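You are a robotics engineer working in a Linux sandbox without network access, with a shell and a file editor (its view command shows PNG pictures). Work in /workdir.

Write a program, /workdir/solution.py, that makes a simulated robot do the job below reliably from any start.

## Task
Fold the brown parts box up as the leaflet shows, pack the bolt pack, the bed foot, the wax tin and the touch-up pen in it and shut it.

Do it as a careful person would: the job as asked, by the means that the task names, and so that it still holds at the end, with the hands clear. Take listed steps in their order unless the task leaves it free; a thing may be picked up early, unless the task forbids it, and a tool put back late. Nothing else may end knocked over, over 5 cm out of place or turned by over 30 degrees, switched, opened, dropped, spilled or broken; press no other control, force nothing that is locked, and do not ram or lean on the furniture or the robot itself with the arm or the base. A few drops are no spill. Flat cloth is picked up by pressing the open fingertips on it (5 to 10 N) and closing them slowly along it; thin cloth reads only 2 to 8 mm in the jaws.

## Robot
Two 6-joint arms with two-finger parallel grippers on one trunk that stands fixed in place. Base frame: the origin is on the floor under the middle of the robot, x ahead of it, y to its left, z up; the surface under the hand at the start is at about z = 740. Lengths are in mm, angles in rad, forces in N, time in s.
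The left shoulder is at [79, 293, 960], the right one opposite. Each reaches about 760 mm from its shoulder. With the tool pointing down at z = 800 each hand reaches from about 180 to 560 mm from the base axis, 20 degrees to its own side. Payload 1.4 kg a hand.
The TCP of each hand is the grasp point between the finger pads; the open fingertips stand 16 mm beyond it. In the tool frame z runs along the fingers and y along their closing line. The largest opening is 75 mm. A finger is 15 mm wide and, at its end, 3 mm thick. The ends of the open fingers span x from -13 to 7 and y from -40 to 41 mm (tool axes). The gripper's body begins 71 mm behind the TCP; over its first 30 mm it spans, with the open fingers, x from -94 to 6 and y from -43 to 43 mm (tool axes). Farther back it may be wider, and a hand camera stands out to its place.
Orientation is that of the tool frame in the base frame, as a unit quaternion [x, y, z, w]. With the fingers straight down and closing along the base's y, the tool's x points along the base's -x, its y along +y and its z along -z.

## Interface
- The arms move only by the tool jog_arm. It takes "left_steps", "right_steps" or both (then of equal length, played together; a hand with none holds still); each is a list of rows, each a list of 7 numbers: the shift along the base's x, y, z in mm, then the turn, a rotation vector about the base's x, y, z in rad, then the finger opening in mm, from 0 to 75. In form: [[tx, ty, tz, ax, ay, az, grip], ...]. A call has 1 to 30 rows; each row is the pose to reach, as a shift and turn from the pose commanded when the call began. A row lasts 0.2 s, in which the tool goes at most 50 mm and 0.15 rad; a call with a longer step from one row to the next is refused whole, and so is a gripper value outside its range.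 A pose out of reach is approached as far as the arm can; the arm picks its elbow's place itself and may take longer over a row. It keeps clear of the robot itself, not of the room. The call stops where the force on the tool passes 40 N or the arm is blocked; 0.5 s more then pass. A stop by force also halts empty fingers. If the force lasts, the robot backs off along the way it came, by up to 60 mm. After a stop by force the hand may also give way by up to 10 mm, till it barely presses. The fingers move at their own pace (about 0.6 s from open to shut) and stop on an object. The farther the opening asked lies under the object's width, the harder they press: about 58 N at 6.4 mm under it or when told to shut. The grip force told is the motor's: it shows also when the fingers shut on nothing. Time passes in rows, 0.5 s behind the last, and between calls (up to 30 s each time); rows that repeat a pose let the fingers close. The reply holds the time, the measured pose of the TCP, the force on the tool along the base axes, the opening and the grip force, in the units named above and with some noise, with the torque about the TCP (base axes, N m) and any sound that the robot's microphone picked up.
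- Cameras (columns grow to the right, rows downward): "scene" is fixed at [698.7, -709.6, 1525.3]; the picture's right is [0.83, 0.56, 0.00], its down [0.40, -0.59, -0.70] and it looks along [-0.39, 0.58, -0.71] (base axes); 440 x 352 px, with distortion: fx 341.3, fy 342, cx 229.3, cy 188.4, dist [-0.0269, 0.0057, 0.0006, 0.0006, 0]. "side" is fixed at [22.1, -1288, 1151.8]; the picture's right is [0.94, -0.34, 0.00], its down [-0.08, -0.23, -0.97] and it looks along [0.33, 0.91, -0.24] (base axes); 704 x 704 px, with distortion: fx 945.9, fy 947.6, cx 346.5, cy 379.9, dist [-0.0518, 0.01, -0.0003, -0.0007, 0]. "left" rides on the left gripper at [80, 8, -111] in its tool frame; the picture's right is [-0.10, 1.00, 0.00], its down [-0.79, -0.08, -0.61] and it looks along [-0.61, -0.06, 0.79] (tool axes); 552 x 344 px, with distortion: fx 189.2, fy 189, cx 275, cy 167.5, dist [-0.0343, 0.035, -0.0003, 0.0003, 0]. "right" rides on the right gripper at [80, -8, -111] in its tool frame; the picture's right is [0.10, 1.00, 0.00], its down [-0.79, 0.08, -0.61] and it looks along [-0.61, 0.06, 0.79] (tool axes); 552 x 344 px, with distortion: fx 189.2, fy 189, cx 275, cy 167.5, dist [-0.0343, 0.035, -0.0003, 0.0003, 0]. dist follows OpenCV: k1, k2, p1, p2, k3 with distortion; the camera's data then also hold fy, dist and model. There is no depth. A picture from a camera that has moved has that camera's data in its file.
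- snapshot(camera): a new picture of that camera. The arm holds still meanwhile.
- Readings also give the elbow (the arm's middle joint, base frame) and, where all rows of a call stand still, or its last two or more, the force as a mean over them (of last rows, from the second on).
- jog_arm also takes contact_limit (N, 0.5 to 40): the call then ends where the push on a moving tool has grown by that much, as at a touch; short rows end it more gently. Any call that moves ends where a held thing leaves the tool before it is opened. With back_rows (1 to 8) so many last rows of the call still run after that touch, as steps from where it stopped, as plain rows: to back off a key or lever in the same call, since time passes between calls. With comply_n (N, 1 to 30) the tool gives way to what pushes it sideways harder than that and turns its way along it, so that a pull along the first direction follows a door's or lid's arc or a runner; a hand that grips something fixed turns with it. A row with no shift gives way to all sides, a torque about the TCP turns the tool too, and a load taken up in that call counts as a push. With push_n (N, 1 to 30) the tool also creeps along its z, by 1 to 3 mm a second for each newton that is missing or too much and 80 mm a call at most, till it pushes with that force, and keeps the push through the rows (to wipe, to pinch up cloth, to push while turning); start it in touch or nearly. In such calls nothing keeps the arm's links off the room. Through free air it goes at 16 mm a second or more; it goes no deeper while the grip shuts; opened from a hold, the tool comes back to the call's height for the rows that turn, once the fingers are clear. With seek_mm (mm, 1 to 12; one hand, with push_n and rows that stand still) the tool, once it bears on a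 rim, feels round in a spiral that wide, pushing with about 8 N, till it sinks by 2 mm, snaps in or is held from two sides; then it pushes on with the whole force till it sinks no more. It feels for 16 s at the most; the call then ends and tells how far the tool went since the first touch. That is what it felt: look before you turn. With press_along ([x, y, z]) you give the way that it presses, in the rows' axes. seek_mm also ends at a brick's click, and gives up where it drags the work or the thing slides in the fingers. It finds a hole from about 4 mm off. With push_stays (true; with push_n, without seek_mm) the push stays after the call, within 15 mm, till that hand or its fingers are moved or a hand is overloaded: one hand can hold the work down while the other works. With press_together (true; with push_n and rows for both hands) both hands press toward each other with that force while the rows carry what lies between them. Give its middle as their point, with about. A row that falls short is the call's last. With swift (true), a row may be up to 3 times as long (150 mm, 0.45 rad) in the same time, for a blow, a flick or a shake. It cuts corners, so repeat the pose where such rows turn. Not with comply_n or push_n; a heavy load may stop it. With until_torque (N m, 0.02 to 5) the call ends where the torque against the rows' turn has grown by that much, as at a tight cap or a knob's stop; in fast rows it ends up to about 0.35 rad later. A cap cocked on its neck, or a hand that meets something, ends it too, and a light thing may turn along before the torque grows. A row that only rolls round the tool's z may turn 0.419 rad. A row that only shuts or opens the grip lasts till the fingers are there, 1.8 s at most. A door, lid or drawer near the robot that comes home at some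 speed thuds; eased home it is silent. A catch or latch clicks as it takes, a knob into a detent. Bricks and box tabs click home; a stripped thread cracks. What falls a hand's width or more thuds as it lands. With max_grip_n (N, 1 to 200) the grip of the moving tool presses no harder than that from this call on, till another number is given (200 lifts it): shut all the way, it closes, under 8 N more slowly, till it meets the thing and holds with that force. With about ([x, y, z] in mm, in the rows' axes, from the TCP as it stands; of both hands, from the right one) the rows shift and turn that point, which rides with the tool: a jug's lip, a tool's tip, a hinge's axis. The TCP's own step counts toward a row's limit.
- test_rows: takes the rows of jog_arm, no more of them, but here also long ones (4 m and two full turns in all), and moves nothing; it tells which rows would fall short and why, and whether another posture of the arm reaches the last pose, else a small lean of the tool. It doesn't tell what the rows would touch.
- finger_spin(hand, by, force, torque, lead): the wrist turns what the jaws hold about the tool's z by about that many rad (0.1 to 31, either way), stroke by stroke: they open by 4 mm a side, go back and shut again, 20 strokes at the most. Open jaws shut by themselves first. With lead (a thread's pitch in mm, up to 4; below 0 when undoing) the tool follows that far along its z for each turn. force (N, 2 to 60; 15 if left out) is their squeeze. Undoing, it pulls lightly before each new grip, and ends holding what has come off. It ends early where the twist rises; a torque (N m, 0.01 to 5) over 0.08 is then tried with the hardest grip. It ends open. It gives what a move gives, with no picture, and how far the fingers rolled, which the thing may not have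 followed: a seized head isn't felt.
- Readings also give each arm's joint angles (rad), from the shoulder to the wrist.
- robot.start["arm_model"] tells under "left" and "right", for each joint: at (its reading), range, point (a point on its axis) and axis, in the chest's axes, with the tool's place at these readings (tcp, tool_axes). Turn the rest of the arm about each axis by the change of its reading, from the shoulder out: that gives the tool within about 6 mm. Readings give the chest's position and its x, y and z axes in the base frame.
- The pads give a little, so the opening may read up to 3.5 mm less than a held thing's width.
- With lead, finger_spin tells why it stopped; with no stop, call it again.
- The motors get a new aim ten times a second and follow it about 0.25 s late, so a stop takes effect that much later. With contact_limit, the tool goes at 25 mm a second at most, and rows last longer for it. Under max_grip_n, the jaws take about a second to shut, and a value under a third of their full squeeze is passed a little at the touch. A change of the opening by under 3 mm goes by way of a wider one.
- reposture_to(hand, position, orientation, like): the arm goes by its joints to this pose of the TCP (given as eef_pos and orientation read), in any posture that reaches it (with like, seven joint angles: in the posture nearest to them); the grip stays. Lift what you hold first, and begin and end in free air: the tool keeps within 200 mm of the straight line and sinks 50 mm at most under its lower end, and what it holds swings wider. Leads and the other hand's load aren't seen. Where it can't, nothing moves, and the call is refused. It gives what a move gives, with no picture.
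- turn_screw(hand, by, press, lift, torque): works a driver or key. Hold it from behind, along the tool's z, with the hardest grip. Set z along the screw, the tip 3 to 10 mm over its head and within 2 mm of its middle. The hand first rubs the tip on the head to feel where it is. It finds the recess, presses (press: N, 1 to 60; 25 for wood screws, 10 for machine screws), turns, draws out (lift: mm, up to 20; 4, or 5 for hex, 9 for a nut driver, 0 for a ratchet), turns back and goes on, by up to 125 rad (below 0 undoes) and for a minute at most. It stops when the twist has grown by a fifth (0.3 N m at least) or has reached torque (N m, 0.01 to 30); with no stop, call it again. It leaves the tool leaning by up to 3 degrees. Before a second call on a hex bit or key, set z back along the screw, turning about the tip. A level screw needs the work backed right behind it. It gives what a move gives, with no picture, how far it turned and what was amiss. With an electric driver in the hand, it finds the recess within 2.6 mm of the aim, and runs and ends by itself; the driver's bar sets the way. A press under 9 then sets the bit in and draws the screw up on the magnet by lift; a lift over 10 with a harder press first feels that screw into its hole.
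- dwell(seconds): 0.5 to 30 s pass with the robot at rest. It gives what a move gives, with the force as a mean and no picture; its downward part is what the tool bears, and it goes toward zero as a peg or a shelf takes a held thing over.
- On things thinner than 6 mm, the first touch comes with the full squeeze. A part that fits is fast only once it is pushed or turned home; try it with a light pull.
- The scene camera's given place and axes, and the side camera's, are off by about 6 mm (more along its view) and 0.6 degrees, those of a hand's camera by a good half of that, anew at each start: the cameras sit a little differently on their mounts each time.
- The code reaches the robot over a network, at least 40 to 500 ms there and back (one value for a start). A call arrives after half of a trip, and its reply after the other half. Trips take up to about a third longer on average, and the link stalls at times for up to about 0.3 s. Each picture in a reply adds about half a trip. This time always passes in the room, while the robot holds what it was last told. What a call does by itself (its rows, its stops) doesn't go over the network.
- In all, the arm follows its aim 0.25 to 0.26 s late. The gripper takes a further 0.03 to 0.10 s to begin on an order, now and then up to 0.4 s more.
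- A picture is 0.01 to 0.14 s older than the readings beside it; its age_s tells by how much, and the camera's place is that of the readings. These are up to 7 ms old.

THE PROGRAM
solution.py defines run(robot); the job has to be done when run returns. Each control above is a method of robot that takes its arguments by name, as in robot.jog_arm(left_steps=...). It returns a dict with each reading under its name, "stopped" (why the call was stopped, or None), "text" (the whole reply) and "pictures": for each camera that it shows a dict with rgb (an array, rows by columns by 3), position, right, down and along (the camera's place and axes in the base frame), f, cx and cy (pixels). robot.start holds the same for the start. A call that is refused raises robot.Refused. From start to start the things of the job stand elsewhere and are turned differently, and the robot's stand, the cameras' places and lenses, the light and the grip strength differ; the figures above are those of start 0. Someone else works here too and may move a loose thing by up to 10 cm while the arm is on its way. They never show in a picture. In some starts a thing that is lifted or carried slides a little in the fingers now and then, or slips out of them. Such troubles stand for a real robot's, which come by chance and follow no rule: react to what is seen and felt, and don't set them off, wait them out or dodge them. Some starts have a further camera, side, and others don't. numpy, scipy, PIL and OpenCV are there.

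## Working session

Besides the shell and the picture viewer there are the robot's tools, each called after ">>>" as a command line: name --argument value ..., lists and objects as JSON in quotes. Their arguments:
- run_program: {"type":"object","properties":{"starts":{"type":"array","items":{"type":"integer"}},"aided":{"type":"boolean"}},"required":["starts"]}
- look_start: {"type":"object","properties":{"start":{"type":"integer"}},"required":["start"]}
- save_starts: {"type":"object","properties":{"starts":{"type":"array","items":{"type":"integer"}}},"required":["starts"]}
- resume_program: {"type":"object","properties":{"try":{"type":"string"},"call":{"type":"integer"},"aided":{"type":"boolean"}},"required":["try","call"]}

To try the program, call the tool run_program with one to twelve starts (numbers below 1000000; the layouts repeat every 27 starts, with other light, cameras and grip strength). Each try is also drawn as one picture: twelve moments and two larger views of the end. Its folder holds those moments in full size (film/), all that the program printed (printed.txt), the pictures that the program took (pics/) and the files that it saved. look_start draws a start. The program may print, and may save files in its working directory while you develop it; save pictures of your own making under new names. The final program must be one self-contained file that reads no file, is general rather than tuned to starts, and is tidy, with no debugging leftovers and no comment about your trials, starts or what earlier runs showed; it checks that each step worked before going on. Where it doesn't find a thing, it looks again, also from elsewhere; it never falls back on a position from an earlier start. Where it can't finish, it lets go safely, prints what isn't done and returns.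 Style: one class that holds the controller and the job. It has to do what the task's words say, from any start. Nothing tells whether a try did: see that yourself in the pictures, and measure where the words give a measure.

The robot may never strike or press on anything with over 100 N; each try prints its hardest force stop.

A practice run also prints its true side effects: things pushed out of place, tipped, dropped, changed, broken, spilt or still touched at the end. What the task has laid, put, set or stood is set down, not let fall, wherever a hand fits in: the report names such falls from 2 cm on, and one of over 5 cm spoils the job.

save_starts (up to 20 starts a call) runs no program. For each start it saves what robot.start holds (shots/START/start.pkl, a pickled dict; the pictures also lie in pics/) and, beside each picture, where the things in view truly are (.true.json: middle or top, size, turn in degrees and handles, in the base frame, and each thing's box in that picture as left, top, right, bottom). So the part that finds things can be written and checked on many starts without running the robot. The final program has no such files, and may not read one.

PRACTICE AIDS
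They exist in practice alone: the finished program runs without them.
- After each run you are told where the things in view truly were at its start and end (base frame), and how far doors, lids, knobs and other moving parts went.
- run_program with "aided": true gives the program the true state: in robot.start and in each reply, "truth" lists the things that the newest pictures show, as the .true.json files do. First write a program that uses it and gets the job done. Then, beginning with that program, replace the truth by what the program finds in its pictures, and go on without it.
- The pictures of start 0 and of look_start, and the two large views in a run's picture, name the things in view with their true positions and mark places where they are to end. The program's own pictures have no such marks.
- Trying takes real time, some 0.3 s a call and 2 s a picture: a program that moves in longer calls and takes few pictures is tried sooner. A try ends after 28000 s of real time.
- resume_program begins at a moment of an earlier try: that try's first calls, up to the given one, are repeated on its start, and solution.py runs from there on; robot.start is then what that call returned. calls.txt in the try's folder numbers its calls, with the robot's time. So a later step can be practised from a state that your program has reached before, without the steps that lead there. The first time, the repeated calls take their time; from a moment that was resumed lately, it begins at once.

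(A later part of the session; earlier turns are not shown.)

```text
truly, at the start (base frame, mm): brown parts box middle [318.0, -40.0, 741.0], turned 11.0 degrees; bolt pack middle [678.0, -277.0, 751.0], turned 43.0 degrees; brown parts box inside top [317.0, -38.0, 743.0], turned 11.0 degrees; bed foot middle [442.0, -299.0, 751.0], turned 116.0 degrees; wax tin middle [502.0, 324.0, 750.0], turned -8.0 degrees; touch-up pen middle [328.0, 437.0, 749.0], turned 68.0 degrees; brown parts box right lid wing middle [378.0, 219.0, 741.0], turned to 0.0 degrees (shut 90.0, open 0.0); brown parts box front wall middle [340.0, -160.0, 741.0], turned to -0.0 degrees (shut 90.0, open 0.0); brown parts box right back ear middle [410.0, 102.0, 741.0], turned to 0.0 degrees (shut 90.0, open 0.0); brown parts box lid middle [273.0, 195.0, 741.0], turned to 0.0 degrees (shut 90.0, open 0.0); brown parts box wall top middle [346.0, -188.0, 741.0], turned to -0.0 degrees (shut 90.0, open 0.0); brown parts box back wall middle [295.0, 80.0, 741.0], turned to -0.0 degrees (shut 90.0, open 0.0); brown parts box left side middle [202.0, -61.0, 741.0], turned to 0.0 degrees (shut 90.0, open 0.0); brown parts box inner wall middle [351.0, -216.0, 741.0], turned to -0.0 degrees (shut 90.0, open 0.0); brown parts box left front ear middle [225.0, -182.0, 741.0], turned to -0.0 degrees (shut 90.0, open 0.0); brown parts box right side middle [433.0, -18.0, 741.0], turned to 0.0 degrees (shut 90.0, open 0.0)
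truly, at the end (base frame, mm): brown parts box inside top [389.0, -21.0, 743.0], turned 4.0 degrees; brown parts box wall top middle [397.0, -116.0, 793.0], turned to 82.6 degrees (shut 90.0, open 0.0); brown parts box front wall middle [397.0, -119.0, 767.0], turned to 89.5 degrees (shut 90.0, open 0.0); brown parts box inner wall middle [396.0, -112.0, 768.0], turned to 96.6 degrees (shut 90.0, open 0.0); brown parts box back wall middle [382.0, 74.0, 767.0], turned to 90.5 degrees (shut 90.0, open 0.0); brown parts box lid middle [389.0, -18.0, 789.0], turned to 91.6 degrees (shut 90.0, open 0.0); brown parts box left lid wing middle [302.0, -28.0, 769.0], turned to 88.0 degrees (shut 90.0, open 0.0); brown parts box left side middle [298.0, -30.0, 767.0], turned to 89.5 degrees (shut 90.0, open 0.0); brown parts box right side middle [481.0, -16.0, 767.0], turned to 89.5 degrees (shut 90.0, open 0.0); leaflet middle [726.0, 109.0, 873.0], turned -106.0 degrees
truly, parts that move: brown parts box right lid wing turns from 90 (shut) to 0 (open) degrees: 0 at the start, 0 to 144.4 on the way, 87.2 at the end; brown parts box front wall turns from 90 (shut) to 0 (open) degrees: -0 at the start, -1.4 to 90.5 on the way, 89.5 at the end; brown parts box right back ear turns from 90 (shut) to 0 (open) degrees: 0 at the start, -42 to 155 on the way, 91.6 at the end; brown parts box lid turns from 90 (shut) to 0 (open) degrees: 0 at the start, -5.4 to 91.6 on the way, 91.6 at the end; brown parts box wall top turns from 90 (shut) to 0 (open) degrees: -0 at the start, -0 to 98 on the way, 82.6 at the end; brown parts box back wall turns from 90 (shut) to 0 (open) degrees: -0 at the start, -2.9 to 90.6 on the way, 90.5 at the end; brown parts box left side turns from 90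 (shut) to 0 (open) degrees: 0 at the start, -0.1 to 145.9 on the way, 89.5 at the end; brown parts box inner wall turns from 90 (shut) to 0 (open) degrees: -0 at the start, -0 to 105.6 on the way, 96.6 at the end
Trouble in putting the bed foot aside: an item slipped from the fingers.

start 307: the program ran to its end; ended at 1637 s after 928 calls; force stops 0; side effects: none; picture: runs/089_start307/film.png
truly, at the start (base frame, mm): brown parts box middle [478.0, -180.0, 741.0], turned -8.0 degrees; bolt pack middle [397.0, -425.0, 751.0], turned 130.0 degrees; brown parts box inside top [479.0, -178.0, 743.0], turned -8.0 degrees; bed foot middle [763.0, -470.0, 751.0], turned -43.0 degrees; wax tin middle [545.0, 379.0, 750.0], turned -124.0 degrees; touch-up pen middle [516.0, 283.0, 749.0], turned 73.0 degrees; brown parts box left front ear middle [345.0, -285.0, 741.0], turned to -0.0 degrees (shut 90.0, open 0.0); brown parts box left side middle [362.0, -164.0, 741.0], turned to 0.0 degrees (shut 90.0, open 0.0); brown parts box front wall middle [461.0, -301.0, 741.0], turned to -0.0 degrees (shut 90.0, open 0.0); brown parts box wall top middle [457.0, -330.0, 741.0], turned to -0.0 degrees (shut 90.0, open 0.0); brown parts box inner wall middle [453.0, -358.0, 741.0], turned to 0.0 degrees (shut 90.0, open 0.0); brown parts box left back ear middle [380.0, -43.0, 741.0], turned to 0.0 degrees (shut 90.0, open 0.0); brown parts box back wall middle [496.0, -59.0, 741.0], turned to -0.0 degrees (shut 90.0, open 0.0); brown parts box right front ear middle [577.0, -318.0, 741.0], turned to -0.0 degrees (shut 90.0, open 0.0); brown parts box right side middle [594.0, -196.0, 741.0], turned to 0.0 degrees (shut 90.0, open 0.0); brown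 parts box left lid wing middle [406.0, 75.0, 741.0], turned to 0.0 degrees (shut 90.0, open 0.0)
truly, at the end (base frame, mm): brown parts box middle [418.0, -30.0, 741.0], turned 2.0 degrees; brown parts box wall top middle [422.0, -123.0, 793.0], turned to 79.5 degrees (shut 90.0, open 0.0); brown parts box front wall middle [422.0, -126.0, 767.0], turned to 89.5 degrees (shut 90.0, open 0.0); brown parts box inner wall middle [421.0, -119.0, 769.0], turned to 99.6 degrees (shut 90.0, open 0.0); brown parts box back wall middle [414.0, 67.0, 767.0], turned to 90.5 degrees (shut 90.0, open 0.0); brown parts box lid middle [418.0, -25.0, 789.0], turned to 91.6 degrees (shut 90.0, open 0.0); brown parts box left lid wing middle [330.0, -31.0, 769.0], turned to 88.0 degrees (shut 90.0, open 0.0); brown parts box left side middle [326.0, -33.0, 767.0], turned to 89.5 degrees (shut 90.0, open 0.0); brown parts box right side middle [510.0, -26.0, 767.0], turned to 89.5 degrees (shut 90.0, open 0.0)
truly, parts that move: brown parts box left front ear turns from 90 (shut) to 0 (open) degrees: -0 at the start, -17.2 to 137.7 on the way, 89.6 at the end; brown parts box left side turns from 90 (shut) to 0 (open) degrees: 0 at the start, -0.3 to 142.4 on the way, 89.5 at the end; brown parts box front wall turns from 90 (shut) to 0 (open) degrees: -0 at the start, -2.7 to 90.5 on the way, 89.5 at the end; brown parts box wall top turns from 90 (shut) to 0 (open) degrees: -0 at the start, -0 to 104.3 on the way, 79.5 at the end; brown parts box inner wall turns from 90 (shut) to 0 (open) degrees: 0 at the start, 0 to 110.6 on the way, 99.6 at the end; brown parts box left back ear turns from 90 (shut) to 0 (open) degrees: 0 at the start, -13.6 to 150.6 on the way, 90 at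 the end; brown parts box back wall turns from 90 (shut) to 0 (open) degrees: -0 at the start, -2.8 to 90.5 on the way, 90.5 at the end; brown parts box right front ear turns from 90 (shut) to 0 (open) degrees: -0 at the start, -44.1 to 137.4 on the way, 89.6 at the end
Trouble in putting the bolt pack aside: the bolt pack has moved.

start 308: the program ran to its end; ended at 1798 s after 965 calls; force stops 0; side effects: none; picture: runs/089_start308/film.png
truly, at the start (base frame, mm): brown parts box middle [492.0, 16.0, 741.0], turned 32.0 degrees; bolt pack middle [715.0, -306.0, 751.0], turned 132.0 degrees; brown parts box inside top [491.0, 17.0, 743.0], turned 32.0 degrees; bed foot middle [450.0, -399.0, 751.0], turned 98.0 degrees; wax tin middle [457.0, 510.0, 750.0], turned -85.0 degrees; touch-up pen middle [476.0, 415.0, 749.0], turned 58.0 degrees; brown parts box lid middle [366.0, 219.0, 741.0], turned to 0.0 degrees (shut 90.0, open 0.0); brown parts box left lid wing middle [273.0, 166.0, 741.0], turned to 0.0 degrees (shut 90.0, open 0.0); brown parts box lid flap middle [307.0, 315.0, 741.0], turned to 0.0 degrees (shut 90.0, open 0.0); brown parts box back wall middle [428.0, 120.0, 741.0], turned to -0.0 degrees (shut 90.0, open 0.0); brown parts box right lid wing middle [456.0, 279.0, 741.0], turned to 0.0 degrees (shut 90.0, open 0.0); brown parts box left back ear middle [328.0, 58.0, 741.0], turned to 0.0 degrees (shut 90.0, open 0.0); brown parts box left side middle [392.0, -46.0, 741.0], turned to 0.0 degrees (shut 90.0, open 0.0); brown parts box left front ear middle [457.0, -150.0, 741.0], turned to -0.0 degrees (shut 90.0, open 0.0); brown parts box right back ear middle [527.0, 181.0, 741.0], turned to 0.0 degrees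 (shut 90.0, open 0.0); brown parts box front wall middle [556.0, -88.0, 741.0], turned to -0.0 degrees (shut 90.0, open 0.0)
truly, at the end (base frame, mm): brown parts box middle [386.0, -23.0, 741.0], turned 4.0 degrees; brown parts box wall top middle [392.0, -117.0, 793.0], turned to 79.0 degrees (shut 90.0, open 0.0); brown parts box front wall middle [392.0, -120.0, 767.0], turned to 89.6 degrees (shut 90.0, open 0.0); brown parts box inner wall middle [392.0, -113.0, 769.0], turned to 100.0 degrees (shut 90.0, open 0.0); brown parts box back wall middle [380.0, 73.0, 767.0], turned to 90.5 degrees (shut 90.0, open 0.0); brown parts box lid middle [386.0, -19.0, 789.0], turned to 91.6 degrees (shut 90.0, open 0.0); brown parts box left lid wing middle [298.0, -27.0, 769.0], turned to 88.0 degrees (shut 90.0, open 0.0); brown parts box left side middle [295.0, -29.0, 767.0], turned to 89.5 degrees (shut 90.0, open 0.0); brown parts box right side middle [478.0, -17.0, 767.0], turned to 89.5 degrees (shut 90.0, open 0.0)
truly, parts that move: brown parts box lid turns from 90 (shut) to 0 (open) degrees: 0 at the start, -1.5 to 91.6 on the way, 91.6 at the end; brown parts box left lid wing turns from 90 (shut) to 0 (open) degrees: 0 at the start, 0 to 142.4 on the way, 88 at the end; brown parts box lid flap turns from 90 (shut) to 0 (open) degrees: 0 at the start, 0 to 143.5 on the way, 88.7 at the end; brown parts box back wall turns from 90 (shut) to 0 (open) degrees: -0 at the start, -2.8 to 90.5 on the way, 90.5 at the end; brown parts box right lid wing turns from 90 (shut) to 0 (open) degrees: 0 at the start, 0 to 143.6 on the way, 88 at the end; brown parts box left back ear turns from 90 (shut) to 0 (open) degrees: 0 at the start, -35.5 to 150.2 on the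 way, 90 at the end; brown parts box left side turns from 90 (shut) to 0 (open) degrees: 0 at the start, -0.2 to 149.7 on the way, 89.5 at the end; brown parts box left front ear turns from 90 (shut) to 0 (open) degrees: -0 at the start, -35.8 to 137.6 on the way, 89.6 at the end
Trouble in packing the wax tin: the wax tin has moved.

start 309: the program ran to its end; ended at 1503 s after 891 calls; force stops 0; side effects: none; picture: runs/089_start309/film.png
truly, at the start (base frame, mm): brown parts box middle [401.0, -129.0, 741.0], turned -6.0 degrees; bolt pack middle [381.0, -455.0, 751.0], turned -88.0 degrees; brown parts box inside top [401.0, -127.0, 743.0], turned -6.0 degrees; bed foot middle [504.0, -456.0, 751.0], turned 14.0 degrees; wax tin middle [473.0, 306.0, 750.0], turned 84.0 degrees; touch-up pen middle [280.0, 379.0, 749.0], turned 120.0 degrees; brown parts box front wall middle [387.0, -250.0, 741.0], turned to -0.0 degrees (shut 90.0, open 0.0); brown parts box wall top middle [384.0, -279.0, 741.0], turned to -0.0 degrees (shut 90.0, open 0.0); brown parts box inner wall middle [381.0, -307.0, 741.0], turned to 0.0 degrees (shut 90.0, open 0.0); brown parts box left front ear middle [271.0, -238.0, 741.0], turned to -0.0 degrees (shut 90.0, open 0.0); brown parts box right front ear middle [504.0, -263.0, 741.0], turned to -0.0 degrees (shut 90.0, open 0.0); brown parts box left side middle [284.0, -116.0, 741.0], turned to 0.0 degrees (shut 90.0, open 0.0); brown parts box right side middle [517.0, -142.0, 741.0], turned to 0.0 degrees (shut 90.0, open 0.0); brown parts box back wall middle [414.0, -7.0, 741.0], turned to -0.0 degrees (shut 90.0, open 0.0); brown parts box left back ear middle [298.0, 5.0, 741.0], turned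 to 0.0 degrees (shut 90.0, open 0.0); brown parts box lid flap middle [439.0, 221.0, 741.0], turned to 0.0 degrees (shut 90.0, open 0.0)
truly, at the end (base frame, mm): brown parts box middle [394.0, -23.0, 741.0], turned 3.0 degrees; brown parts box wall top middle [399.0, -117.0, 793.0], turned to 79.0 degrees (shut 90.0, open 0.0); brown parts box front wall middle [399.0, -120.0, 767.0], turned to 89.6 degrees (shut 90.0, open 0.0); brown parts box inner wall middle [399.0, -113.0, 769.0], turned to 100.1 degrees (shut 90.0, open 0.0); brown parts box back wall middle [390.0, 73.0, 767.0], turned to 90.5 degrees (shut 90.0, open 0.0); brown parts box lid middle [394.0, -19.0, 789.0], turned to 91.6 degrees (shut 90.0, open 0.0); brown parts box left lid wing middle [307.0, -26.0, 769.0], turned to 88.0 degrees (shut 90.0, open 0.0); brown parts box left side middle [303.0, -28.0, 767.0], turned to 89.5 degrees (shut 90.0, open 0.0); brown parts box right side middle [486.0, -19.0, 767.0], turned to 89.5 degrees (shut 90.0, open 0.0); leaflet middle [714.0, -19.0, 873.0], turned -81.0 degrees
truly, parts that move: brown parts box front wall turns from 90 (shut) to 0 (open) degrees: -0 at the start, -3.4 to 90.5 on the way, 89.6 at the end; brown parts box wall top turns from 90 (shut) to 0 (open) degrees: -0 at the start, -0 to 97.2 on the way, 79 at the end; brown parts box inner wall turns from 90 (shut) to 0 (open) degrees: 0 at the start, 0 to 111 on the way, 100.1 at the end; brown parts box left front ear turns from 90 (shut) to 0 (open) degrees: -0 at the start, -27.9 to 137.3 on the way, 89.6 at the end; brown parts box right front ear turns from 90 (shut) to 0 (open) degrees: -0 at the start, -42.3 to 137.2 on the way, 89.6 at the end; brown parts box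 left side turns from 90 (shut) to 0 (open) degrees: 0 at the start, -0.1 to 147 on the way, 89.5 at the end; brown parts box right side turns from 90 (shut) to 0 (open) degrees: 0 at the start, -0.2 to 151.2 on the way, 89.5 at the end; brown parts box back wall turns from 90 (shut) to 0 (open) degrees: -0 at the start, -3.7 to 90.5 on the way, 90.5 at the end
Trouble in folding the wing+: the left hand cannot reach far enough.

start 311: the program ran to its end; ended at 1635 s after 898 calls; force stops 0; side effects: none; picture: runs/089_start311/film.png
truly, at the start (base frame, mm): brown parts box middle [429.0, 42.0, 741.0], turned -28.0 degrees; bolt pack middle [653.0, -380.0, 751.0], turned -151.0 degrees; brown parts box inside top [430.0, 44.0, 743.0], turned -28.0 degrees; bed foot middle [380.0, -330.0, 751.0], turned -86.0 degrees; wax tin middle [317.0, 284.0, 750.0], turned -32.0 degrees; touch-up pen middle [447.0, 448.0, 749.0], turned 89.0 degrees; brown parts box left back ear middle [383.0, 205.0, 741.0], turned to 0.0 degrees (shut 90.0, open 0.0); brown parts box left side middle [326.0, 97.0, 741.0], turned to 0.0 degrees (shut 90.0, open 0.0); brown parts box back wall middle [486.0, 150.0, 741.0], turned to -0.0 degrees (shut 90.0, open 0.0); brown parts box left lid wing middle [449.0, 307.0, 741.0], turned to 0.0 degrees (shut 90.0, open 0.0); brown parts box left front ear middle [268.0, -11.0, 741.0], turned to -0.0 degrees (shut 90.0, open 0.0); brown parts box inner wall middle [345.0, -116.0, 741.0], turned to 0.0 degrees (shut 90.0, open 0.0); brown parts box wall top middle [358.0, -91.0, 741.0], turned to -0.0 degrees (shut 90.0, open 0.0); brown parts box front wall middle [372.0, -66.0, 741.0], turned to -0.0 degrees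 (shut 90.0, open 0.0); brown parts box lid middle [541.0, 253.0, 741.0], turned to 0.0 degrees (shut 90.0, open 0.0); brown parts box right back ear middle [590.0, 95.0, 741.0], turned to 0.0 degrees (shut 90.0, open 0.0)
truly, at the end (base frame, mm): brown parts box middle [391.0, -26.0, 741.0], turned 3.0 degrees; brown parts box wall top middle [395.0, -120.0, 793.0], turned to 78.9 degrees (shut 90.0, open 0.0); brown parts box front wall middle [396.0, -123.0, 767.0], turned to 89.6 degrees (shut 90.0, open 0.0); brown parts box inner wall middle [395.0, -116.0, 769.0], turned to 100.2 degrees (shut 90.0, open 0.0); brown parts box back wall middle [386.0, 70.0, 767.0], turned to 90.5 degrees (shut 90.0, open 0.0); brown parts box lid middle [391.0, -22.0, 789.0], turned to 91.6 degrees (shut 90.0, open 0.0); brown parts box left lid wing middle [303.0, -29.0, 769.0], turned to 88.0 degrees (shut 90.0, open 0.0); brown parts box left side middle [299.0, -31.0, 767.0], turned to 89.5 degrees (shut 90.0, open 0.0); brown parts box right lid wing middle [478.0, -20.0, 769.0], turned to 88.0 degrees (shut 90.0, open 0.0); brown parts box right side middle [483.0, -22.0, 767.0], turned to 89.5 degrees (shut 90.0, open 0.0)
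truly, parts that move: brown parts box left back ear turns from 90 (shut) to 0 (open) degrees: 0 at the start, -26.5 to 150.2 on the way, 90 at the end; brown parts box left side turns from 90 (shut) to 0 (open) degrees: 0 at the start, -0.2 to 147 on the way, 89.5 at the end; brown parts box back wall turns from 90 (shut) to 0 (open) degrees: -0 at the start, -2.9 to 90.5 on the way, 90.5 at the end; brown parts box left lid wing turns from 90 (shut) to 0 (open) degrees: 0 at the start, 0 to 144.4 on the way, 88 at the end; brown parts box left front ear turns from 90 (shut) to 0 (open) degrees: -0 at the start, -27.4 to 137.5 on the way, 89.6 at the end; brown parts box inner wall turns from 90 (shut) to 0 (open) degrees: 0 at the start, 0 to 111.1 on the way, 100.2 at the end; brown parts box wall top turns from 90 (shut) to 0 (open) degrees: -0 at the start, -0 to 97.6 on the way, 78.9 at the end; brown parts box front wall turns from 90 (shut) to 0 (open) degrees: -0 at the start, -2.4 to 90.5 on the way, 89.6 at the end

start 316: the program ran to its end; ended at 1588 s after 892 calls; force stops 0; side effects: none; picture: runs/089_start316/film.png
truly, at the start (base frame, mm): brown parts box middle [485.0, -220.0, 741.0], turned 22.0 degrees; bolt pack middle [538.0, -541.0, 751.0], turned -25.0 degrees; brown parts box inside top [484.0, -219.0, 743.0], turned 22.0 degrees; bed foot middle [438.0, -484.0, 751.0], turned 154.0 degrees; wax tin middle [364.0, 190.0, 750.0], turned 124.0 degrees; touch-up pen middle [562.0, 201.0, 749.0], turned 74.0 degrees; brown parts box left lid wing middle [295.0, -34.0, 741.0], turned to 0.0 degrees (shut 90.0, open 0.0); brown parts box lid flap middle [354.0, 106.0, 741.0], turned to 0.0 degrees (shut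 90.0, open 0.0); brown parts box lid middle [396.0, 2.0, 741.0], turned to 0.0 degrees (shut 90.0, open 0.0); brown parts box left back ear middle [331.0, -150.0, 741.0], turned to 0.0 degrees (shut 90.0, open 0.0); brown parts box back wall middle [440.0, -107.0, 741.0], turned to -0.0 degrees (shut 90.0, open 0.0); brown parts box right lid wing middle [494.0, 45.0, 741.0], turned to 0.0 degrees (shut 90.0, open 0.0); brown parts box right back ear middle [548.0, -64.0, 741.0], turned to 0.0 degrees (shut 90.0, open 0.0); brown parts box left side middle [376.0, -264.0, 741.0], turned to 0.0 degrees (shut 90.0, open 0.0); brown parts box left front ear middle [422.0, -377.0, 741.0], turned to -0.0 degrees (shut 90.0, open 0.0); brown parts box right side middle [594.0, -177.0, 741.0], turned to 0.0 degrees (shut 90.0, open 0.0)
truly, at the end (base frame, mm): brown parts box middle [393.0, -25.0, 741.0], turned 2.0 degrees; brown parts box wall top middle [396.0, -119.0, 793.0], turned to 78.4 degrees (shut 90.0, open 0.0); brown parts box front wall middle [396.0, -122.0, 767.0], turned to 89.6 degrees (shut 90.0, open 0.0); brown parts box inner wall middle [396.0, -115.0, 769.0], turned to 100.6 degrees (shut 90.0, open 0.0); brown parts box back wall middle [389.0, 71.0, 767.0], turned to 90.5 degrees (shut 90.0, open 0.0); brown parts box lid middle [393.0, -21.0, 789.0], turned to 91.6 degrees (shut 90.0, open 0.0); brown parts box left lid wing middle [305.0, -27.0, 769.0], turned to 88.0 degrees (shut 90.0, open 0.0); brown parts box left side middle [301.0, -29.0, 767.0], turned to 89.5 degrees (shut 90.0, open 0.0); brown parts box right side middle [484.0, -22.0, 767.0], turned to 89.5 degrees (shut 90.0, open 0.0)
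truly, parts that move: brown parts box left lid wing turns from 90 (shut) to 0 (open) degrees: 0 at the start, 0 to 143.2 on the way, 88 at the end; brown parts box lid flap turns from 90 (shut) to 0 (open) degrees: 0 at the start, 0 to 144.4 on the way, 88.7 at the end; brown parts box lid turns from 90 (shut) to 0 (open) degrees: 0 at the start, -2.9 to 91.6 on the way, 91.6 at the end; brown parts box left back ear turns from 90 (shut) to 0 (open) degrees: 0 at the start, -23.6 to 149.8 on the way, 90 at the end; brown parts box back wall turns from 90 (shut) to 0 (open) degrees: -0 at the start, -2.8 to 90.5 on the way, 90.5 at the end; brown parts box right lid wing turns from 90 (shut) to 0 (open) degrees: 0 at the start, 0 to 144.4 on the way, 87.1 at the end; brown parts box right back ear turns from 90 (shut) to 0 (open) degrees: 0 at the start, -42.3 to 151.5 on the way, 90.3 at the end; brown parts box left side turns from 90 (shut) to 0 (open) degrees: 0 at the start, -0.1 to 146 on the way, 89.5 at the end
```

```bash
cd /workdir; ls runs | tail -14; wc solution.py; python3 lint.py; md5sum solution.py
```

```text
088_start275
088_start287
089_start300
089_start301
089_start302
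089_start303
089_start304
089_start305
089_start306
089_start307
089_start308
089_start309
089_start311
089_start316
  2340  14969 119611 solution.py
unused global _
attr? __dict__
['PRESS = 18.0  # N that pin the card to the table', 'SET = 0.59  # the share of a bend that a crease keeps', 'HOLD = 20.0  # s for which a crease is held bent so that it sets', 'CREASE, EAR = 340.0, 100.0  # N mm that bend a long crease, and that of an ear', '# Readings', '# Seeing', '# Moving', '# Finding things', 'total += np.sum(weight / np.maximum(1 - apart / 9, 0).sum(1))  # points in line with the eye count as one', '# Folding a panel with one hand', "# Fingers that slip down the walls in a light grip draw the inner wall's tabs into their slots.", '# The lid', '# The things to pack', '# The job']
ae2b78712d466d6a5213e60132659b12  solution.py
```

```bash
cd /workdir; for d in runs/089_*; do echo $d; tail -3 $d/printed.txt; done; ls runs/089_start300
```

```text
runs/089_start300
runs/089_start301
runs/089_start302
runs/089_start303
runs/089_start304
runs/089_start305
runs/089_start306
Trouble in putting the bed foot aside: an item slipped from the fingers.
runs/089_start307
Trouble in putting the bolt pack aside: the bolt pack has moved.
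runs/089_start308
Trouble in packing the wax tin: the wax tin has moved.
runs/089_start309
Trouble in folding the wing+: the left hand cannot reach far enough.
runs/089_start311
runs/089_start316
calls.txt
film
film.png
pics
printed.txt
solution.py
```

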